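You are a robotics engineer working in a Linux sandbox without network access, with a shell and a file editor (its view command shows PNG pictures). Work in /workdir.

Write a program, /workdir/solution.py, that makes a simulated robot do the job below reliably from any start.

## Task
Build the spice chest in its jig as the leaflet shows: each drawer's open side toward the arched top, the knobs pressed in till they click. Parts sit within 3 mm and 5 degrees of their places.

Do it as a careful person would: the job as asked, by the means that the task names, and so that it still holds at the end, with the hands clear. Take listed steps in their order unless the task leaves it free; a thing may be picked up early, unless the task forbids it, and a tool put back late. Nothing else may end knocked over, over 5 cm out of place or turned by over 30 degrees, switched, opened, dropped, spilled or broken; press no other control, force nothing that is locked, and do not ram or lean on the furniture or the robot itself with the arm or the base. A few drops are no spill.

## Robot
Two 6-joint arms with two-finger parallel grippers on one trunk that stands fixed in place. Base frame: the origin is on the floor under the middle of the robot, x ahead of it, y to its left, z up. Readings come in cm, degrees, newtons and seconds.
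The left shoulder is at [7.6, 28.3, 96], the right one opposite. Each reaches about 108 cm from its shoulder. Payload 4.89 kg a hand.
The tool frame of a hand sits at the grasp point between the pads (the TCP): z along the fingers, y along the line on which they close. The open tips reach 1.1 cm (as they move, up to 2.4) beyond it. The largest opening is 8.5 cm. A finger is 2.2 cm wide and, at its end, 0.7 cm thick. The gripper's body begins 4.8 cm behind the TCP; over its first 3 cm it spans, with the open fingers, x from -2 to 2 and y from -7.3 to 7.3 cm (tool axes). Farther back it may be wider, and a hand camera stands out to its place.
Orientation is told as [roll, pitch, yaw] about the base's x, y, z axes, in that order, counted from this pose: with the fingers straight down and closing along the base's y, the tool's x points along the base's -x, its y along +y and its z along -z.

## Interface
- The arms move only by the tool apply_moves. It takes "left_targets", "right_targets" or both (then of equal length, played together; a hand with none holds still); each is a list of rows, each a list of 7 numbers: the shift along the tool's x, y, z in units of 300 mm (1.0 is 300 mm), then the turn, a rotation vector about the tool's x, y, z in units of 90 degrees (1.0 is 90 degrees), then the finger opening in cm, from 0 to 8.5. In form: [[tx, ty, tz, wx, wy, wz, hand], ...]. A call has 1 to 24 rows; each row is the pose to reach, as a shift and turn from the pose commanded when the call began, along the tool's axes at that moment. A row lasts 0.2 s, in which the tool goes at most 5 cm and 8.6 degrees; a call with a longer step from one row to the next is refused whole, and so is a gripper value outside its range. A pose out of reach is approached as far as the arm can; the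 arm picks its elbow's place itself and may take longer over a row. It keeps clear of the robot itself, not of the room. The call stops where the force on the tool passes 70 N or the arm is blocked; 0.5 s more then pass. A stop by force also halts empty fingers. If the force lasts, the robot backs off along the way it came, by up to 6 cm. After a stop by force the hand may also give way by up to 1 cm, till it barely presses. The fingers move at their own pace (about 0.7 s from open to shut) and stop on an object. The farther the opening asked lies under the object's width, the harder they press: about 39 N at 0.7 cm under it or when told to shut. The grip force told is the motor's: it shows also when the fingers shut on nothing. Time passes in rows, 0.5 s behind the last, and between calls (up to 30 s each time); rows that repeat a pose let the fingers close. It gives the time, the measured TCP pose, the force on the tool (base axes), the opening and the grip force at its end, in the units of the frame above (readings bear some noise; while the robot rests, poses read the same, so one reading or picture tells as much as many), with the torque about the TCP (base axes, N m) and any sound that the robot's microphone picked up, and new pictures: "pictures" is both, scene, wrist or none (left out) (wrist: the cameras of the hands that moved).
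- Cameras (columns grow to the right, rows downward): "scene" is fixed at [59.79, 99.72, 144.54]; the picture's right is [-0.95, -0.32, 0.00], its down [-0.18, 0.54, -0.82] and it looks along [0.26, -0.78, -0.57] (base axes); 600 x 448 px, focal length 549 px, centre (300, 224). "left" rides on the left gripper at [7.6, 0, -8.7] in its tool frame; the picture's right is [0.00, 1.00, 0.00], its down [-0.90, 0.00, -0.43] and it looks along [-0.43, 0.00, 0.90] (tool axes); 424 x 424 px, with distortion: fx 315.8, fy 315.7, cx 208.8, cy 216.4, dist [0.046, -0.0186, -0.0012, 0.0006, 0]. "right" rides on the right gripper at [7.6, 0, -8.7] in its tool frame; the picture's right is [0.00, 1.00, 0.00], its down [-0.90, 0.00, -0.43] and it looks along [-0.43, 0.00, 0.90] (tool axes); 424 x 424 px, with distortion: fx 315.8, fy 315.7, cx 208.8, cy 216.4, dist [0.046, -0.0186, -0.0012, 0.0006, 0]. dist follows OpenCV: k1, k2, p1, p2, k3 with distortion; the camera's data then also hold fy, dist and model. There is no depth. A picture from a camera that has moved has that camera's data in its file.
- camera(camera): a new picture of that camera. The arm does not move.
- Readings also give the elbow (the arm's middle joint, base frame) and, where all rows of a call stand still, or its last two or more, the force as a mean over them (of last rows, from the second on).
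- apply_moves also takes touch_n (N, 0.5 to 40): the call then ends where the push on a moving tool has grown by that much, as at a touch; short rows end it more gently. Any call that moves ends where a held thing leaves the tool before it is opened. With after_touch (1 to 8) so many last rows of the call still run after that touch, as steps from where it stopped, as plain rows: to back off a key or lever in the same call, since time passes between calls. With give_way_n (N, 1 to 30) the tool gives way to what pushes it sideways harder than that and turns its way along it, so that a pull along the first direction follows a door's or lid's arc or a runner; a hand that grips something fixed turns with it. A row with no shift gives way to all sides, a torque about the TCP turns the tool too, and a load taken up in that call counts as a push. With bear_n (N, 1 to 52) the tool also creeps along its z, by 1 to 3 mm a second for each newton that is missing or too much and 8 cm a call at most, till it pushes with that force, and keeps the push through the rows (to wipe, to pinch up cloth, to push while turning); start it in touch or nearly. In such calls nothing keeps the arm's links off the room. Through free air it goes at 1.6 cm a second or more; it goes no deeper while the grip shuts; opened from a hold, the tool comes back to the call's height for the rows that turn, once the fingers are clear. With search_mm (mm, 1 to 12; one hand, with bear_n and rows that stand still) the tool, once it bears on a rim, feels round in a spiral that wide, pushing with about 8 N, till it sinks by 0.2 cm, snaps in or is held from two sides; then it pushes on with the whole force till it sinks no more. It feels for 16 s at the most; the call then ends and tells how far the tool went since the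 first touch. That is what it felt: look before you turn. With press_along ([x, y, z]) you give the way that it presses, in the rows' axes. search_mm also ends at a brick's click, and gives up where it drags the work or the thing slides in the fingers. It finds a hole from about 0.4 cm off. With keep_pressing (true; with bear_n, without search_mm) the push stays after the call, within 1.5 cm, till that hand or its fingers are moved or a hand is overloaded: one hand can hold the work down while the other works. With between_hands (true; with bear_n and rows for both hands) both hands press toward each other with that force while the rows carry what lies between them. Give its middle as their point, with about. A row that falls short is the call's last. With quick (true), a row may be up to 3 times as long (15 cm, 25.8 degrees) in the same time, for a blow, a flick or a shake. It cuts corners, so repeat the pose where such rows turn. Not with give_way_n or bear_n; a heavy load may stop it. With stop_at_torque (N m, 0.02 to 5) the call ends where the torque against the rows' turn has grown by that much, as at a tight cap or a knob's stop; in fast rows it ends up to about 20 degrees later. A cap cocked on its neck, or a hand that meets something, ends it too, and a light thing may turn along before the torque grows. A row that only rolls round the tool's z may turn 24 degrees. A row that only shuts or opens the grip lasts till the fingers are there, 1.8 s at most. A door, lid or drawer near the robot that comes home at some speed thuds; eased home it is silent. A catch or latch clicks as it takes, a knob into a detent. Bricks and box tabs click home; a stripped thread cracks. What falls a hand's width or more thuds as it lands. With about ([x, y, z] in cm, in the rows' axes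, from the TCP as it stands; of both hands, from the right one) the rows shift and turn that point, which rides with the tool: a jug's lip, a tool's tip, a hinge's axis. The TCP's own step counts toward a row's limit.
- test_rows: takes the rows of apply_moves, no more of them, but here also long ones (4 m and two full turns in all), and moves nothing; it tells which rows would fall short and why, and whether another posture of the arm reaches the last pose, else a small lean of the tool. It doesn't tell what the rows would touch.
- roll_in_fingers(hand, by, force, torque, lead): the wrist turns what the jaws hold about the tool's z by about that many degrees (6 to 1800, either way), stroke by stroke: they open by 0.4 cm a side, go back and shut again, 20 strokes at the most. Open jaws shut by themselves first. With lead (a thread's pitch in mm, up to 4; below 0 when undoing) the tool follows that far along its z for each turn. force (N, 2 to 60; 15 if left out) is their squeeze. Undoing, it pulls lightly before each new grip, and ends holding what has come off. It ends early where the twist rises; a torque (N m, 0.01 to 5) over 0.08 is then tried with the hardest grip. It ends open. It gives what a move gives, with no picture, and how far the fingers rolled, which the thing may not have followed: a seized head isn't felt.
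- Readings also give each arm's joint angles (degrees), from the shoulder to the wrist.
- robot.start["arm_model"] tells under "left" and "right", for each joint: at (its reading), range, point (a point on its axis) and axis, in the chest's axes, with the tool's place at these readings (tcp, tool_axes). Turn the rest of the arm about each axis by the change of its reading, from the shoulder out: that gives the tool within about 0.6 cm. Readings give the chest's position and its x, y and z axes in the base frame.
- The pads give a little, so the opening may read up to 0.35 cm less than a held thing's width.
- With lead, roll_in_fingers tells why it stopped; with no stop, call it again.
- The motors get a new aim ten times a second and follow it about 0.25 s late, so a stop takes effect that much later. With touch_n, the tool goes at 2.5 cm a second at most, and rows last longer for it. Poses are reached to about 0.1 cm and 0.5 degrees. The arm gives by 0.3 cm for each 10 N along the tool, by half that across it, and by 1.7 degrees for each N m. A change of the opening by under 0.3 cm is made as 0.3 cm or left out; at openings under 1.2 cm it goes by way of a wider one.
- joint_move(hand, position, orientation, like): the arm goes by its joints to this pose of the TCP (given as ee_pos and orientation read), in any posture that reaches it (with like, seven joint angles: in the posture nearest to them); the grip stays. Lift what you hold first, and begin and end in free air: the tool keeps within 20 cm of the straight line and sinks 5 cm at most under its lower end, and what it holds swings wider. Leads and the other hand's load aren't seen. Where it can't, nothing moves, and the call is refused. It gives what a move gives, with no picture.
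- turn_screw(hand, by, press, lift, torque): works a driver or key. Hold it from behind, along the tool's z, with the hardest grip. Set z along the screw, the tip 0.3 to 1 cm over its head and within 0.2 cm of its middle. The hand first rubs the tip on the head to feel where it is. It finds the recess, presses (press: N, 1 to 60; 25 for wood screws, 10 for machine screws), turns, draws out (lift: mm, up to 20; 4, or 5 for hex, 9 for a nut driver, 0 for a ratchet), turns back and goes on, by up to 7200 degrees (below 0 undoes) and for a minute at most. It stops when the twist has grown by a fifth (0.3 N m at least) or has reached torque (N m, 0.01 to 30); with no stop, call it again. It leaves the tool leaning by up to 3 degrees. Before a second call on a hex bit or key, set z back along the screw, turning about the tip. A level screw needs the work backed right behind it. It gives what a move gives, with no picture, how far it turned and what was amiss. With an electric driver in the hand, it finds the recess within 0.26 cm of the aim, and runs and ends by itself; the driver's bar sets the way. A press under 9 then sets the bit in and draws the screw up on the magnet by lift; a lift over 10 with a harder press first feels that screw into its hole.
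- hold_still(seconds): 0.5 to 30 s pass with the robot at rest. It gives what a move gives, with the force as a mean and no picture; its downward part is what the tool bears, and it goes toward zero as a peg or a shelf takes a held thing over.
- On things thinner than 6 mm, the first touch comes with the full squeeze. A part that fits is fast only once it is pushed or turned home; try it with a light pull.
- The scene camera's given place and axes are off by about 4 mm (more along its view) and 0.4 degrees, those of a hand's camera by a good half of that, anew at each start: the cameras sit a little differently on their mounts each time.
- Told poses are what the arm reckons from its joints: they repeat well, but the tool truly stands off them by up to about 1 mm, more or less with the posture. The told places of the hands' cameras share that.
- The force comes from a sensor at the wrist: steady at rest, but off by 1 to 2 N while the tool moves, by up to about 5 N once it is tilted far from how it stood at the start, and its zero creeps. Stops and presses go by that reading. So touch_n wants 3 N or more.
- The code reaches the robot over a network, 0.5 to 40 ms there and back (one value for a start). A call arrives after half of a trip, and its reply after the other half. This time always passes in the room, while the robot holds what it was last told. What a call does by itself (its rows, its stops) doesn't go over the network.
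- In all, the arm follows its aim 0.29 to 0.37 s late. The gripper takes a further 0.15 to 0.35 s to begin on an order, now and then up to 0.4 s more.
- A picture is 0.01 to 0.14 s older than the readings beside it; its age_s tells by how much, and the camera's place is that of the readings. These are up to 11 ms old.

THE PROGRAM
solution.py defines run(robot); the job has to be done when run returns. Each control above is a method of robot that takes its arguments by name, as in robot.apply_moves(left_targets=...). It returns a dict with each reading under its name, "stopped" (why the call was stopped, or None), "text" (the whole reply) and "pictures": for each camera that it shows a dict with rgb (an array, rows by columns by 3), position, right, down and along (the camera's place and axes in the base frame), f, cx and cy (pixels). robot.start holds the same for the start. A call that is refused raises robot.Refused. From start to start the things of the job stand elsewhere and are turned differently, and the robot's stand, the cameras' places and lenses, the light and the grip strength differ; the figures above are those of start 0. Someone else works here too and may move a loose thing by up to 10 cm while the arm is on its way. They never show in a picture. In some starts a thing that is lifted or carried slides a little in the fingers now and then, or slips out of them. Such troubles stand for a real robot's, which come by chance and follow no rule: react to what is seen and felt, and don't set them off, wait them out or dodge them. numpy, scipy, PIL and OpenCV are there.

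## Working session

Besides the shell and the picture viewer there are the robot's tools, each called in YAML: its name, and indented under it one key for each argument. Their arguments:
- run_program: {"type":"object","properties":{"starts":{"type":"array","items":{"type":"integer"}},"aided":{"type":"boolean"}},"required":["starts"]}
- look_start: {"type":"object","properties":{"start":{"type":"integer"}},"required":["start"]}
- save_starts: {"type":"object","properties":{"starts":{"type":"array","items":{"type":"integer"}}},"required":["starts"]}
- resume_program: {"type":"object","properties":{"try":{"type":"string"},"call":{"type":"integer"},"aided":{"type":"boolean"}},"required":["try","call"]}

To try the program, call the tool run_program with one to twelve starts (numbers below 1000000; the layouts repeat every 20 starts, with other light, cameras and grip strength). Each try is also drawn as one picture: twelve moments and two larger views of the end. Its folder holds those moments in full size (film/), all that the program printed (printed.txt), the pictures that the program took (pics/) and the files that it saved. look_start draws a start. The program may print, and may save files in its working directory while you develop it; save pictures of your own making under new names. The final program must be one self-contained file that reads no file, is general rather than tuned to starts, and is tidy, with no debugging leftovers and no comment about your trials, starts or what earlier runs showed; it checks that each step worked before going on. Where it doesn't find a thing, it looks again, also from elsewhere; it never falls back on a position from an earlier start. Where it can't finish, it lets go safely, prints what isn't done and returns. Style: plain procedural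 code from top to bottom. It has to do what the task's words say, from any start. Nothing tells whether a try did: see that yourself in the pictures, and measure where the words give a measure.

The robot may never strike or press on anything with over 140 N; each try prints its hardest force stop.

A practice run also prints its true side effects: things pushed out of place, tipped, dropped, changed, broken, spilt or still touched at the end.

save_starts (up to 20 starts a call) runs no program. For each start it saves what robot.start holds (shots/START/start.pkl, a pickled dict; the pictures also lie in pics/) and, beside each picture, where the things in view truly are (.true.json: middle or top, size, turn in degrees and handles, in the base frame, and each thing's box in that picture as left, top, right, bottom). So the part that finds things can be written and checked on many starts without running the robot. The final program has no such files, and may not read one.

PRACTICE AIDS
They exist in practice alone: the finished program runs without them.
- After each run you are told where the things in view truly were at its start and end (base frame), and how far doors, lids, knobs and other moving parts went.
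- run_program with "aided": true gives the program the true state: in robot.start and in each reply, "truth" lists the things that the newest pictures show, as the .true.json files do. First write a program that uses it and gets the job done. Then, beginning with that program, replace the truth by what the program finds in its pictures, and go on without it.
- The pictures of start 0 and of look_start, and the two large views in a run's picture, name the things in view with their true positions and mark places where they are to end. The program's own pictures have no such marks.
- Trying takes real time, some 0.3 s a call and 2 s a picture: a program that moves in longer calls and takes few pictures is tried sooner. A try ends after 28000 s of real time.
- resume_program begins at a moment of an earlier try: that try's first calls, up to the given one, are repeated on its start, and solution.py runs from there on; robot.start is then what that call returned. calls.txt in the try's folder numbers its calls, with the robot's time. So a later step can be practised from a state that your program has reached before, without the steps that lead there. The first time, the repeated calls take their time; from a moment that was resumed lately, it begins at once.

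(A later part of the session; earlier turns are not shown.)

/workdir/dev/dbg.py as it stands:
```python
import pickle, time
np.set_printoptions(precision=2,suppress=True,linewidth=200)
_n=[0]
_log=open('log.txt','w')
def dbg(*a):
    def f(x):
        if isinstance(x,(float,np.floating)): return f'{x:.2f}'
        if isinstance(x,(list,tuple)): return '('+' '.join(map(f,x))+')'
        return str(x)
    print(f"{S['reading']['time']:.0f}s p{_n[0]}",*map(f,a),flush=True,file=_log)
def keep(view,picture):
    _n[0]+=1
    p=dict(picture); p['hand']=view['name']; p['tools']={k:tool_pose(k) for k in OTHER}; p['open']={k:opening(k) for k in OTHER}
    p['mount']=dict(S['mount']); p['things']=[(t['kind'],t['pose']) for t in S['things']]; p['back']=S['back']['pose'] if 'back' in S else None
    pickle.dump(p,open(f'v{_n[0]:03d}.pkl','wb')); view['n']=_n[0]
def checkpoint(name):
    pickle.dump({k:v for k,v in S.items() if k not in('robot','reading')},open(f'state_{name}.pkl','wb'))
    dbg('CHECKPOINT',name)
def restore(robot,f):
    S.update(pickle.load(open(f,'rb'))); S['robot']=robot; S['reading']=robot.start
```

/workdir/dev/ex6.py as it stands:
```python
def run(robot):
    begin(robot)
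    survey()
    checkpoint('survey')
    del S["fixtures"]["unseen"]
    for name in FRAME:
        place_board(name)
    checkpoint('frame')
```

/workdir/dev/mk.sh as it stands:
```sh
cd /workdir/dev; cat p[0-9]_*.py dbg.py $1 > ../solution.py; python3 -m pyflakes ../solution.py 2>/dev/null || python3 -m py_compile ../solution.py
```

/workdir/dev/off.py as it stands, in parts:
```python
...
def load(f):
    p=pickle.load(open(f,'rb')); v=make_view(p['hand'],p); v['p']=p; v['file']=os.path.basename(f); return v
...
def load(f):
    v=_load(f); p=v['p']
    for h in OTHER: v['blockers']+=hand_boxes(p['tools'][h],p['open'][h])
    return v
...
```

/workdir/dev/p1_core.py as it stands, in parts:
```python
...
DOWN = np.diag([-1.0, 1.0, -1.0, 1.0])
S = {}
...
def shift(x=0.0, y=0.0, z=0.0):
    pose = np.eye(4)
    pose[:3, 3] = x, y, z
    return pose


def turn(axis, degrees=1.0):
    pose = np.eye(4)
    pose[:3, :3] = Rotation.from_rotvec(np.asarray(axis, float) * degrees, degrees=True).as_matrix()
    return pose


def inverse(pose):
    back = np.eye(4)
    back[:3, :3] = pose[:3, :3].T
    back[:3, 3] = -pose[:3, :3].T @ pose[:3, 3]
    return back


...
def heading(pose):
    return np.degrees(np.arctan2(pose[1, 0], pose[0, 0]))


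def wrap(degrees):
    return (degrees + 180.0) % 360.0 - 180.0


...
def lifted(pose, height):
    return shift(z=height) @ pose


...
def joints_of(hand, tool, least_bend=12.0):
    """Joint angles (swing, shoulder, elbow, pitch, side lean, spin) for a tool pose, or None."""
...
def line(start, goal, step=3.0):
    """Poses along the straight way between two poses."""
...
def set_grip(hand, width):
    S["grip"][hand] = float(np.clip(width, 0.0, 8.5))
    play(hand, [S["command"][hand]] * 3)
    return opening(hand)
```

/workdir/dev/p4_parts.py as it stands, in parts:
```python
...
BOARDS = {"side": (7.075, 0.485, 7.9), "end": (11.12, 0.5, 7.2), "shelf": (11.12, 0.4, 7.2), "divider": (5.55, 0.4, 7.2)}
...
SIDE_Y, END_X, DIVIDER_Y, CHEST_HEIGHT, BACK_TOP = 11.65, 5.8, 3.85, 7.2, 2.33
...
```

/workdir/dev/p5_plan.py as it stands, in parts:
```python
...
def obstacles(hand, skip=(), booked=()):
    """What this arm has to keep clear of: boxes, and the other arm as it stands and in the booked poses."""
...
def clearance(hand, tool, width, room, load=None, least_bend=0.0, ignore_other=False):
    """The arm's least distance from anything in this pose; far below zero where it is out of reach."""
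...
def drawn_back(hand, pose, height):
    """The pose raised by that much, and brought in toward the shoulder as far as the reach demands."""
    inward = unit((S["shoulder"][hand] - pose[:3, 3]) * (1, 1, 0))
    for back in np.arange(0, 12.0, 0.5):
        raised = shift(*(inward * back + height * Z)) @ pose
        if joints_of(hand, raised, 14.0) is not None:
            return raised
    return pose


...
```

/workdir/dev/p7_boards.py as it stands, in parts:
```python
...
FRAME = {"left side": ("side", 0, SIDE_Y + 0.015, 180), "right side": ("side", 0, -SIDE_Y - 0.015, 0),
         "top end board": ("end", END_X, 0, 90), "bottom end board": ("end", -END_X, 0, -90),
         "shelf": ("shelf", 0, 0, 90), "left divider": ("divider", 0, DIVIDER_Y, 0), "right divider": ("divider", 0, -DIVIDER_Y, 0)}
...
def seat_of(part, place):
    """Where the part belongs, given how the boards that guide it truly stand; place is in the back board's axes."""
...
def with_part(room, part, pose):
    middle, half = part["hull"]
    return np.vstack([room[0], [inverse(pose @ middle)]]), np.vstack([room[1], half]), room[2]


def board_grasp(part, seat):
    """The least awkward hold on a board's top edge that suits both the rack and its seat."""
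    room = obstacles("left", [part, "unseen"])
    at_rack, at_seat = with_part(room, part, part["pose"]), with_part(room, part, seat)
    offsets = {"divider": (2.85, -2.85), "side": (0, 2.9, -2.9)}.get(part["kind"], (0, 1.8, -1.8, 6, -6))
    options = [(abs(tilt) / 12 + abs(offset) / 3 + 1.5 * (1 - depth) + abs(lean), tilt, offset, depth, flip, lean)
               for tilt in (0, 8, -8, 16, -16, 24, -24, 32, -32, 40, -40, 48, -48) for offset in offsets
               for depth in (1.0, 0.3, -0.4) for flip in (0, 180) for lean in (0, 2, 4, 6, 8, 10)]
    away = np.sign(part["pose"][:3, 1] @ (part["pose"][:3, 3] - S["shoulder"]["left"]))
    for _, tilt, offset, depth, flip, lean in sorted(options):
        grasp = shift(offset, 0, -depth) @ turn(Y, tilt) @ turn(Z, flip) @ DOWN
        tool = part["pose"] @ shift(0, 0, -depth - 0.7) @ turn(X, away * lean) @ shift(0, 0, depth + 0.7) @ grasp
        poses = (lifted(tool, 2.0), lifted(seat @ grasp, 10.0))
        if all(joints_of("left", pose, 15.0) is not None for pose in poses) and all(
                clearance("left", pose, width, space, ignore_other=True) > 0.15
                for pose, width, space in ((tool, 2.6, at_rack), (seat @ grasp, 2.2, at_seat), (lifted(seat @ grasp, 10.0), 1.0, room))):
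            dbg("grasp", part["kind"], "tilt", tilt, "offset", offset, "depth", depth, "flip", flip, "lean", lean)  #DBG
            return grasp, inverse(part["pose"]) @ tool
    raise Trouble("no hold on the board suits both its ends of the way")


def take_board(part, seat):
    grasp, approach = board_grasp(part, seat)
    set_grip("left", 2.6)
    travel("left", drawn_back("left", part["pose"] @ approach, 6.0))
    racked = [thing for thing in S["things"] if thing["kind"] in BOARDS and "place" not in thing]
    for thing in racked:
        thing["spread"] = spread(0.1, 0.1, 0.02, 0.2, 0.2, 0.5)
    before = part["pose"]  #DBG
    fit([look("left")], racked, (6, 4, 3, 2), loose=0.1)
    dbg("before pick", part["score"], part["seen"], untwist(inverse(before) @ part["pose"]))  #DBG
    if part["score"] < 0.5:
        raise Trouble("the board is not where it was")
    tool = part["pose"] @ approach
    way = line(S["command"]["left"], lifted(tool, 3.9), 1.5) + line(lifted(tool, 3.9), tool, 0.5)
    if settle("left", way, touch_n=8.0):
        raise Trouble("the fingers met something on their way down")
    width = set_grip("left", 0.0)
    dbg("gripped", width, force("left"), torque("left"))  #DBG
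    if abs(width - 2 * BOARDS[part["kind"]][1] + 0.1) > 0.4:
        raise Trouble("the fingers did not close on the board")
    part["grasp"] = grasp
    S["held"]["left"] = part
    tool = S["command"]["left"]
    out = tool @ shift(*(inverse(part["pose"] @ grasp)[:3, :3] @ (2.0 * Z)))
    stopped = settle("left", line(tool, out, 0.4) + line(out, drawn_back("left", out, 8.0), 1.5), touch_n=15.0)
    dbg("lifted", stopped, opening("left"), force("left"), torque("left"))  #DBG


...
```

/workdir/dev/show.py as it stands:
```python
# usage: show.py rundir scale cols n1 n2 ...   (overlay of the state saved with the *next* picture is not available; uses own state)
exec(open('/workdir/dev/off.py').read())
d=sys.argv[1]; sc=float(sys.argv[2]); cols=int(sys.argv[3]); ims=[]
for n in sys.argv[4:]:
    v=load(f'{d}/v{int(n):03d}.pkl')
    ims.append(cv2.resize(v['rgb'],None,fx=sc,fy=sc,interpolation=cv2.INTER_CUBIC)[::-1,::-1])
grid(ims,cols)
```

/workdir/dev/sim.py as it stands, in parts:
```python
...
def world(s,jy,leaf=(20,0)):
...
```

View /tmp/a.png

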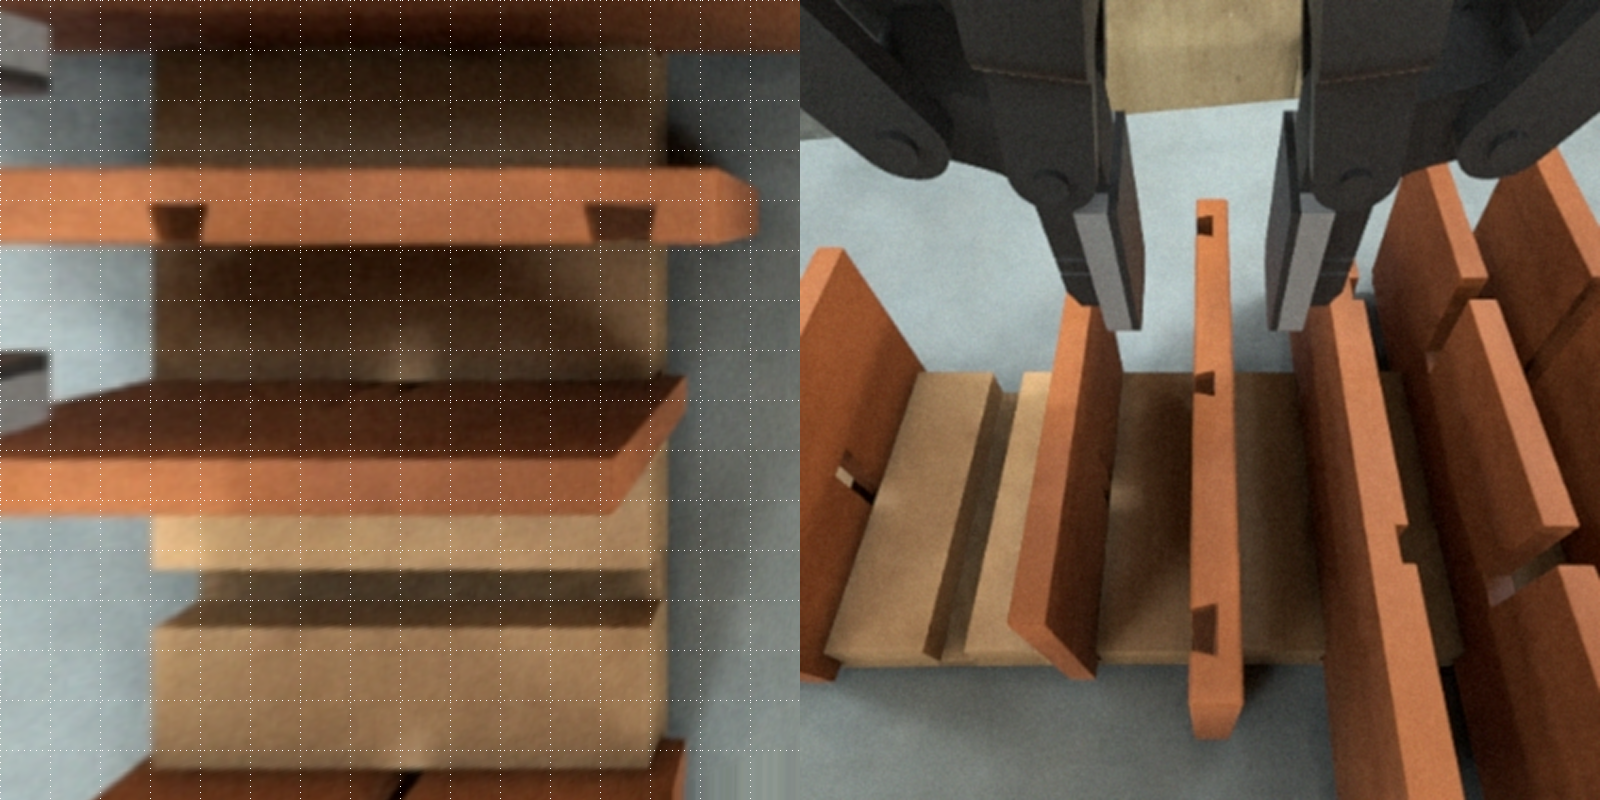

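```bash
cd /workdir/dev; python3 - <<'E'
s=open('p7_boards.py').read()
s=s.replace('for lean in (0, 2, 4, 6, 8, 10)]','for lean in (0, 2, 4, 5, 6, 7, 8)]')
s=s.replace('''        tool = part["pose"] @ shift(0, 0, -depth - 0.7) @ turn(X, away * lean) @ shift(0, 0, depth + 0.7) @ grasp
        poses = (lifted(tool, 2.0), lifted(seat @ grasp, 10.0))
        if all(joints_of("left", pose, 15.0) is not None for pose in poses) and all(''','''        tool = part["pose"] @ inverse(slot) @ turn(X, away * lean) @ slot @ grasp
        if joints_of("left", tool, 13.0) is not None and joints_of("left", lifted(seat @ grasp, 10.0), 15.0) is not None and all(''')
s=s.replace('''((tool, 2.6, at_rack),''','''((tool, 2.6 + 0.06 * lean, at_rack),''')
s=s.replace('''    for _, tilt, offset''','''    slot = shift(z=BOARDS[part["kind"]][2] - 0.75)
    for _, tilt, offset''')
s=s.replace('return grasp, inverse(part["pose"]) @ tool','return grasp, inverse(part["pose"]) @ tool, 2.6 + 0.06 * lean')
s=s.replace('''    grasp, approach = board_grasp(part, seat)
    set_grip("left", 2.6)''','''    grasp, approach, width = board_grasp(part, seat)
    set_grip("left", width)''')
s=s.replace('''    way = line(S["command"]["left"], lifted(tool, 3.9), 1.5) + line(lifted(tool, 3.9), tool, 0.5)''','''    way = line(S["command"]["left"], lifted(tool, 3.9), 1.0) + line(lifted(tool, 3.9), tool, 0.5)''')
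s=s.replace('''    tool = S["command"]["left"]
    out = tool @ shift(*(inverse(part["pose"] @ grasp)[:3, :3] @ (2.0 * Z)))''','''    out = tool @ shift(*(2.0 * grasp[2, :3]))''')
open('p7_boards.py','w').write(s)
s=open('p5_plan.py').read()
s=s.replace('''    for back in np.arange(0, 12.0, 0.5):
        raised = shift(*(inward * back + height * Z)) @ pose
        if joints_of(hand, raised, 14.0) is not None:''','''    for back in np.arange(0, 12.0, 0.2):
        raised = shift(*(inward * back + height * Z)) @ pose
        if joints_of(hand, raised, 10.0) is not None:''')
open('p5_plan.py','w').write(s)
E
sed -i 's/^JY=.*/JY=pickle.load(open("\/workdir\/dev\/jy.pkl","rb")); JY[9]=6/' /tmp/t.py 2>/dev/null
cat > /tmp/t.py <<'E'
exec(open('/workdir/dev/sim.py').read())
JY=pickle.load(open('/workdir/dev/jy.pkl','rb')); JY[9]=6
for s in range(20):
    world(s,JY[s]); res=[]
    def dbg(*a): res.append('%d/%g/%g/%d'%(a[3],a[5],a[7],a[11]))
    for name,(kind,x,y,yaw) in FRAME.items():
        places=[shift(x,y,CHEST_HEIGHT)@turn(Z,yaw+flip) for flip in ((0,) if kind in("side","end") else (0,180))]
        racked=[t for t in S["things"] if t["kind"]==kind and "place" not in t]
        part,place=min(itertools.product(racked,places),key=lambda p:abs(wrap(heading(S["back"]["pose"]@p[1])-heading(p[0]["pose"]))))
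        try: board_grasp(part,seat_of(part,place))
        except Trouble: res.append('FAIL')
        part.update(place=place,pose=S['back']['pose']@place); S['placed'][name]=part
    print(s,res[2],end=' | ')
E
python3 /tmp/t.py; sh mk.sh ex6.py
```

```text
0 8/1.8/1/0 | 1 16/1.8/1/0 | 2 16/6/1/0 | 3 32/0/0.3/0 | 4 16/1.8/0.3/2 | 5 16/1.8/1/0 | 6 16/0/1/0 | 7 16/1.8/0.3/5 | 8 8/0/1/0 | 9 16/1.8/1/0 | 10 8/0/0.3/4 | 11 40/0/-0.4/0 | 12 16/1.8/1/0 | 13 FAIL | 14 40/0/-0.4/0 | 15 16/0/1/0 | 16 16/6/1/0 | 17 40/0/-0.4/0 | 18 8/0/0.3/4 | 19 16/1.8/0.3/4 | 
```

run_program:
  starts: [13]

```text
start 13: the program crashed; ended at 139 s after 67 calls; force stops 0; side effects: none; picture: runs/012_start13/film.png
truly, at the start (base frame, cm): divider middle [77.1, 41.4, 78.4], turned -99.0 degrees; side board middle [80.9, 40.8, 78.7], turned -99.0 degrees; divider middle [84.8, 40.2, 78.4], turned 81.0 degrees; side board middle [88.6, 39.6, 78.7], turned 81.0 degrees; end board middle [92.5, 39.0, 78.4], turned -99.0 degrees; notched shelf board middle [96.3, 38.4, 78.4], turned -99.0 degrees; end board middle [100.2, 37.8, 78.4], turned 81.0 degrees; spice drawer middle [91.8, -20.6, 77.6], turned 155.0 degrees; spice drawer middle [95.7, -28.9, 77.6], turned 179.0 degrees; spice drawer middle [87.4, -33.0, 77.6], turned 91.0 degrees; spice drawer middle [104.9, -31.6, 77.6], turned -121.0 degrees; spice drawer middle [73.9, -42.7, 77.6], turned 64.0 degrees; spice drawer middle [88.0, -44.7, 77.6], turned -5.0 degrees; turned knob middle [68.0, 11.2, 75.0], turned -131.0 degrees; turned knob middle [62.7, -11.6, 75.6], turned -107.0 degrees; turned knob middle [99.2, -18.2, 75.0], turned 56.0 degrees
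truly, at the end (base frame, cm): divider middle [76.9, 41.4, 78.4], turned -99.0 degrees; side board middle [85.0, 17.6, 79.5], turned -180.0 degrees; divider middle [84.6, 40.2, 78.4], turned 81.0 degrees; side board middle [85.0, -5.7, 79.5], turned 0.0 degrees; end board middle [92.3, 39.0, 78.4], turned -99.0 degrees; notched shelf board middle [96.2, 38.4, 78.4], turned -99.0 degrees; end board middle [100.0, 37.8, 78.4], turned 81.0 degrees; spice drawer middle [91.8, -20.6, 77.6], turned 155.0 degrees; spice drawer middle [87.4, -33.0, 77.6], turned 91.0 degrees; spice drawer middle [73.9, -42.7, 77.6], turned 64.0 degrees; spice drawer middle [88.0, -44.7, 77.6], turned -5.0 degrees; turned knob middle [68.0, 11.2, 75.0], turned -131.0 degrees; turned knob middle [62.7, -11.6, 75.6], turned -107.0 degrees; turned knob middle [99.2, -18.2, 75.0], turned 56.0 degrees; turned knob middle [63.5, 4.7, 75.0], turned 68.0 degrees; turned knob middle [63.2, -26.3, 74.8], turned 155.0 degrees
Traceback (most recent call last):
  File "solution.py", line 1030, in run
    place_board(name)
    ~~~~~~~~~~~^^^^^^
  File "solution.py", line 992, in place_board
    take_board(part, seat_of(part, place))
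    ~~~~~~~~~~^^^^^^^^^^^^^^^^^^^^^^^^^^^^
  File "solution.py", line 917, in take_board
    grasp, approach, width = board_grasp(part, seat)
                             ~~~~~~~~~~~^^^^^^^^^^^^
  File "solution.py", line 913, in board_grasp
    raise Trouble("no hold on the board suits both its ends of the way")
<run_path>.Trouble: no hold on the board suits both its ends of the way
```

```bash
cd /workdir; tail -n +10 runs/012_start13/log.txt | grep -v " held "
```

```text
59s p13 CHECKPOINT survey
59s p13 grasp side tilt 0 offset 0 depth 1.00 flip 180 lean 0
66s p14 before pick 0.99 145.00 [-0.   -0.09  0.    0.   -0.   -0.  ]
71s p14 gripped 1.00 [1.02 0.05 0.64] [-0.14 -0.16  0.  ]
76s p14 lifted None 1.00 [-0.72  0.53 -0.44] [-0.04 -0.1   0.  ]
88s p18 aim off [-0.05 -0.05  0.  ] [-0.11  0.11  0.25] seat [-0.   11.66  7.2 ]
92s p18 probe 0 None [-0.45  0.21  0.33] [-0.05 -0.1   0.  ] [-0.01  0.04 -0.04] [-0.11  0.11  0.25]
94s p18 down None [-0.03  0.02 -0.05] [-0.75 -0.11  0.77] [ 0.01 -0.05  0.01]
98s p20 PLACED left side 0.82 [ 0.    0.03 -0.03] [-0.15  0.08  0.19]
98s p20 grasp side tilt -8 offset 0 depth 1.00 flip 0 lean 0
103s p21 before pick 0.99 145.00 [-0.01  0.06  0.02  0.   -0.    0.  ]
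108s p21 gripped 1.00 [-0.15 -0.16  0.85] [ 0.   -0.05 -0.03]
114s p21 lifted None 1.00 [-0.34 -0.11 -0.65] [ 0.02 -0.02 -0.02]
130s p25 aim off [-0.05  0.03 -0.06] [ 0.12 -0.03 -0.27] seat [ -0.   -11.66   7.2 ]
133s p25 probe 0 None [-0.29  0.66 -0.01] [ 0.1  -0.06  0.07] [-0.   -0.01 -0.04] [ 0.22 -0.03 -0.16]
135s p25 down None [ 0.   -0.02 -0.02] [-0.18  0.33  1.32] [0.04 0.02 0.03]
139s p27 PLACED right side 0.89 [-0.01 -0.   -0.02] [ 0.15 -0.02 -0.12]
```

```bash
cd /workdir/dev; cat > /tmp/t.py <<'E'
exec(open('/workdir/dev/sim.py').read())
world(13,6.0)
part=[t for t in S['things'] if t['kind']=='end' and t['pose'][0,3]>99][0]
S['things']=[t for t in S['things'] if t['kind']!='side']
room=with_part(obstacles('left',[part]),part,part['pose'])
slot=shift(z=7.2-.75); away=-1
for tilt,off in ((0,0),(16,1.8),(16,-1.8),(24,0),(32,0)):
 for depth in (.3,-.4,-.9):
  out=[]
  for lean in (4,5,6,7,8,9):
    g=shift(off,0,-depth)@turn(Y,tilt)@turn(Z,180)@DOWN
    tool=part['pose']@inverse(slot)@turn(X,away*lean)@slot@g
    j=joints_of('left',tool,0)
    out.append('%s/%.2f'%('--' if j is None else '%.0f'%j[2],clearance('left',tool,2.6+.06*lean,room,ignore_other=True)))
  print(tilt,off,depth,out)
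E
python3 /tmp/t.py
```

```text
0 0 0.3 ['--/-99.00', '12/0.23', '18/0.09', '22/-0.05', '26/-0.19', '29/-0.33']
0 0 -0.4 ['--/-99.00', '12/0.24', '18/0.10', '22/-0.04', '26/-0.18', '29/-0.32']
0 0 -0.9 ['--/-99.00', '12/0.26', '18/0.10', '22/-0.05', '26/-0.21', '29/-0.36']
16 1.8 0.3 ['--/-99.00', '--/-99.00', '--/-99.00', '6/-0.07', '14/-0.21', '19/-0.35']
16 1.8 -0.4 ['--/-99.00', '--/-99.00', '--/-99.00', '6/-0.06', '14/-0.20', '20/-0.34']
16 1.8 -0.9 ['--/-99.00', '--/-99.00', '--/-99.00', '6/-0.07', '15/-0.23', '20/-0.37']
16 -1.8 0.3 ['--/-99.00', '--/-99.00', '9/0.07', '16/-0.07', '21/-0.21', '24/-0.35']
16 -1.8 -0.4 ['--/-99.00', '--/-99.00', '9/0.08', '16/-0.06', '21/-0.20', '25/-0.34']
16 -1.8 -0.9 ['--/-99.00', '--/-99.00', '9/0.08', '16/-0.07', '21/-0.23', '25/-0.37']
24 0 0.3 ['--/-99.00', '--/-99.00', '--/-99.00', '--/-99.00', '9/-0.22', '15/-0.36']
24 0 -0.4 ['--/-99.00', '--/-99.00', '--/-99.00', '--/-99.00', '9/-0.21', '16/-0.35']
24 0 -0.9 ['--/-99.00', '--/-99.00', '--/-99.00', '--/-99.00', '9/-0.22', '16/-0.37']
32 0 0.3 ['--/-99.00', '--/-99.00', '--/-99.00', '--/-99.00', '--/-99.00', '--/-99.00']
32 0 -0.4 ['--/-99.00', '--/-99.00', '--/-99.00', '--/-99.00', '--/-99.00', '--/-99.00']
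32 0 -0.9 ['--/-99.00', '--/-99.00', '--/-99.00', '--/-99.00', '--/-99.00', '--/-99.00']
```

```bash
cd /workdir/dev; python3 - <<'E'
s=open('p7_boards.py').read()
s=s.replace('for lean in (0, 2, 4, 5, 6, 7, 8)]','for lean in (0, 2, 4, 5, 6, 7, 8, 9, 10)]')
s=s.replace('slot = shift(z=BOARDS[part["kind"]][2] - 0.75)','slot = shift(z=4.5)')
s=s.replace('2.6 + 0.06 * lean','2.4 + 0.04 * lean')
s=s.replace('ignore_other=True) > 0.15\n','ignore_other=True) > 0.15 - 0.02 * lean\n')
s=s.replace('for tilt in (0, 8, -8, 16, -16, 24, -24, 32, -32, 40, -40, 48, -48)','for tilt in range(-48, 49, 4)')
s=s.replace('(0, 1.8, -1.8, 6, -6))','(0, 1.8, -1.8, 6, -6, 8, -8))')
open('p7_boards.py','w').write(s)
E
cat > /tmp/t.py <<'E'
exec(open('/workdir/dev/sim.py').read())
JY=pickle.load(open('/workdir/dev/jy.pkl','rb')); JY[9]=6; JY[13]=6
for s in range(20):
    world(s,JY[s]); res=[]
    def dbg(*a): res.append('%d/%g/%g/%d'%(a[3],a[5],a[7],a[11]))
    for name,(kind,x,y,yaw) in FRAME.items():
        places=[shift(x,y,CHEST_HEIGHT)@turn(Z,yaw+flip) for flip in ((0,) if kind in("side","end") else (0,180))]
        racked=[t for t in S["things"] if t["kind"]==kind and "place" not in t]
        part,place=min(itertools.product(racked,places),key=lambda p:abs(wrap(heading(S["back"]["pose"]@p[1])-heading(p[0]["pose"]))))
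        try: board_grasp(part,seat_of(part,place))
        except Trouble: res.append('FAIL')
        part.update(place=place,pose=S['back']['pose']@place); S['placed'][name]=part
    print(s,res[2],'FAIL' in res,end=' | ')
E
python3 /tmp/t.py; sh mk.sh ex6.py
```

```text
0 12/0/1/0 False | 1 16/1.8/1/0 False | 2 16/6/1/0 False | 3 32/0/0.3/0 False | 4 8/6/1/2 False | 5 16/1.8/1/0 False | 6 16/0/1/0 False | 7 0/8/1/5 False | 8 8/0/1/0 False | 9 16/1.8/1/0 False | 10 0/0/1/5 False | 11 36/0/0.3/0 False | 12 16/1.8/1/0 False | 13 20/0/0.3/9 False | 14 36/1.8/0.3/0 False | 15 16/0/1/0 False | 16 16/6/1/0 False | 17 36/1.8/0.3/0 False | 18 4/1.8/1/4 False | 19 4/6/1/4 False | 
```

run_program:
  starts: [13]

```text
start 13: the program ran to its end; ended at 343 s after 166 calls; force stops 0; side effects: none; picture: runs/013_start13/film.png
truly, at the start (base frame, cm): divider middle [77.1, 41.4, 78.4], turned -99.0 degrees; side board middle [80.9, 40.8, 78.7], turned -99.0 degrees; divider middle [84.8, 40.2, 78.4], turned 81.0 degrees; side board middle [88.6, 39.6, 78.7], turned 81.0 degrees; end board middle [92.5, 39.0, 78.4], turned -99.0 degrees; notched shelf board middle [96.3, 38.4, 78.4], turned -99.0 degrees; end board middle [100.2, 37.8, 78.4], turned 81.0 degrees; spice drawer middle [91.8, -20.6, 77.6], turned 155.0 degrees; spice drawer middle [95.7, -28.9, 77.6], turned 179.0 degrees; spice drawer middle [87.4, -33.0, 77.6], turned 91.0 degrees; spice drawer middle [104.9, -31.6, 77.6], turned -121.0 degrees; spice drawer middle [73.9, -42.7, 77.6], turned 64.0 degrees; spice drawer middle [88.0, -44.7, 77.6], turned -5.0 degrees; turned knob middle [68.0, 11.2, 75.0], turned -131.0 degrees; turned knob middle [62.7, -11.6, 75.6],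 turned -107.0 degrees; turned knob middle [99.2, -18.2, 75.0], turned 56.0 degrees
truly, at the end (base frame, cm): divider middle [85.0, 9.9, 79.9], turned 180.0 degrees; side board middle [85.0, 17.7, 79.5], turned 180.0 degrees; divider middle [85.0, 2.2, 79.9], turned 0.0 degrees; side board middle [84.9, -5.6, 79.5], turned 0.0 degrees; end board middle [79.1, 6.1, 79.9], turned -90.0 degrees; notched shelf board middle [85.0, 6.0, 79.9], turned -90.0 degrees; end board middle [90.8, 6.0, 79.9], turned 90.0 degrees; spice drawer middle [91.8, -20.6, 77.6], turned 155.0 degrees; spice drawer middle [95.7, -28.9, 77.6], turned 179.0 degrees; spice drawer middle [87.4, -33.0, 77.6], turned 91.0 degrees; spice drawer middle [104.9, -31.6, 77.6], turned -121.0 degrees; spice drawer middle [73.9, -42.7, 77.6], turned 64.0 degrees; spice drawer middle [88.0, -44.7, 77.6], turned -5.0 degrees; turned knob middle [68.0, 11.2, 75.0], turned -131.0 degrees; turned knob middle [62.7, -11.6, 75.6], turned -107.0 degrees; turned knob middle [99.2, -18.2, 75.0], turned 56.0 degrees
```

```bash
cd /workdir; tail -n +30 runs/013_start13/log.txt
```

```text
139s p27 PLACED right side 0.90 [ 0.01 -0.03 -0.04] [0.16 0.02 0.1 ]
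139s p27 grasp end tilt 20 offset 0 depth 0.30 flip 0 lean 8
145s p28 before pick 0.99 171.00 [-0.03  0.04 -0.01  0.   -0.   -0.  ]
150s p28 gripped 1.00 [-2.13  0.51  0.28] [-0.12  0.03  0.16]
155s p28 lifted None 1.00 [-1.45  0.86 -1.34] [-0.16 -0.12  0.1 ]
162s p30 held 0.90 362.00 [0.08 0.07 0.05] [-0.03  0.06 -0.07] (0.92 0.88 0.91)
164s p32 held 0.86 355.00 [ 0.03 -0.01  0.01] [-0.04 -0.01 -0.05] (0.83 0.90 0.90)
164s p32 aim off [-0.   -0.04  0.04] [-0.23  0.24 -0.12] seat [ 5.79 -0.01  7.2 ]
167s p32 probe 0 None [ 0.18 -0.24  0.42] [ 0.06  0.05 -0.02] [ 0.01 -0.03  0.04] [ 0.15 -0.16 -0.16]
172s p32 down None [-0.02 -0.01  0.02] [ 0.34 -0.26  0.36] [ 0.07  0.07 -0.02]
176s p34 PLACED top end board 0.86 [-0.08  0.05  0.  ] [ 0.23 -0.   -0.02]
176s p34 grasp end tilt 0 offset 0 depth 1.00 flip 0 lean 0
185s p35 before pick 1.00 185.00 [-0.06  0.15  0.   -0.   -0.    0.  ]
190s p35 gripped 1.00 [ 0.22 -0.15  0.62] [-0.01 -0.13 -0.06]
196s p35 lifted None 1.00 [-1.04 -0.12 -1.07] [ 0.   -0.15 -0.01]
209s p37 held 0.77 314.00 [ 0.07  0.   -0.04] [-0.    0.11  0.08] (0.88 0.98 0.73 0.70)
211s p39 held 0.75 325.00 [ 0.02 -0.    0.01] [ 0.02 -0.01  0.07] (0.86 0.97 0.61 0.72)
211s p39 aim off [ 0.02 -0.   -0.02] [0.02 0.01 0.27] seat [-5.77 -0.02  7.2 ]
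215s p39 probe 0 None [ 0.67 -0.68 -0.16] [ 0.07 -0.03  0.06] [ 0.03 -0.   -0.02] [ 0.12  0.01 -0.13]
220s p39 down None [ 0.01 -0.03  0.02] [ 0.63 -0.51 -0.01] [0.03 0.08 0.05]
224s p41 PLACED bottom end board 0.84 [-0.05 -0.01  0.03] [ 0.04 -0.   -0.19]
224s p41 grasp shelf tilt 0 offset 0 depth 1.00 flip 0 lean 0
232s p42 before pick 0.91 178.00 [-0.01  0.13 -0.   -0.   -0.   -0.  ]
237s p42 gripped 0.81 [0.23 0.29 1.07] [-0.07 -0.13 -0.01]
243s p42 lifted None 0.81 [-0.57  0.19 -0.36] [-0.03 -0.04 -0.01]
248s p44 held 0.79 340.00 [-0.05  0.05 -0.04] [-0.1  -0.17 -0.06] (0.11 0.91 0.59 0.61 0.71)
250s p46 held 0.83 352.00 [-0.    0.01 -0.01] [-0.07  0.03 -0.04] (0.07 0.91 0.55 0.57 0.74)
250s p46 aim off [-0.07  0.02 -0.08] [ 0.13 -0.15 -0.1 ] seat [-0.04  0.03  7.2 ]
254s p46 probe 0 None [-0.51 -0.47 -0.5 ] [ 0.07  0.04 -0.02] [-0.01 -0.02 -0.08] [-0.17 -0.15 -0.1 ]
259s p46 down None [-0.02  0.04  0.04] [ 0.95 -2.52  0.66] [ 0.05 -0.03  0.01]
263s p48 PLACED shelf 0.98 [ 0.05  0.04 -0.01] [-0.31  0.02 -0.22]
263s p48 grasp divider tilt 0 offset -2.85 depth 1.00 flip 0 lean 0
268s p49 before pick 0.93 98.00 [ 0.02  0.03  0.    0.   -0.   -0.  ]
273s p49 gripped 0.81 [-0.29  0.31  0.44] [-0.05 -0.13 -0.03]
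278s p49 lifted None 0.81 [-0.13  0.07  0.29] [-0.02  0.   -0.02]
284s p51 held 0.78 197.00 [-0.11  0.09 -0.01] [0.06 0.23 0.06] (0.32 0.85 0.84 0.72 0.99 0.79)
286s p53 held 0.80 197.00 [ 0.02  0.03 -0.03] [ 0.04 -0.14  0.07] (0.48 0.84 0.83 0.80 0.97 0.75)
286s p53 aim off [ 0.01 -0.02 -0.  ] [ 0.05 -0.11 -0.19] seat [0.01 3.94 7.2 ]
290s p53 probe 0 None [-0.16 -0.49  0.32] [ 0.07 -0.04 -0.02] [ 0.01  0.01 -0.03] [ 0.05 -0.01 -0.19]
295s p53 down None [-0.03 -0.01 -0.03] [-0.01  0.01  0.22] [-0.02 -0.03 -0.02]
299s p55 PLACED left divider 0.96 [-0.02  0.08 -0.02] [ 0.13 -0.11 -0.44]
299s p55 grasp divider tilt 0 offset -2.85 depth 1.00 flip 0 lean 0
305s p56 before pick 0.87 98.00 [ 0.03  0.09 -0.   -0.   -0.   -0.  ]
310s p56 gripped 0.81 [0.71 0.34 0.89] [-0.03 -0.09 -0.02]
315s p56 lifted None 0.81 [-0.18  0.31  0.13] [-0.08 -0.01 -0.01]
328s p58 held 0.76 200.00 [-0.13  0.13 -0.01] [0.05 0.16 0.03] (0.16 0.82 0.92 0.74 0.99 0.86 0.92)
331s p60 held 0.81 198.00 [0.03 0.03 0.  ] [0.05 0.03 0.08] (0.16 0.85 0.91 0.81 0.99 0.79 0.92)
331s p60 aim off [ 0.03  0.   -0.02] [ 0.06  0.08 -0.12] seat [ 0.01 -3.76  7.2 ]
334s p60 probe 0 None [0.09 0.11 0.52] [-0.04  0.    0.01] [ 0.01  0.03 -0.04] [ 0.06  0.08 -0.12]
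339s p60 down None [-0.03  0.    0.  ] [0.24 0.62 0.3 ] [-0.11  0.05  0.  ]
343s p62 PLACED right divider 0.91 [-0.04  0.06  0.  ] [ 0.11  0.08 -0.39]
343s p62 CHECKPOINT frame
```

```bash
cd /workdir; python3 dev/show.py runs/013_start13 1.1 3 31 32 45 46 59 60 
```

```text
(no output)
```

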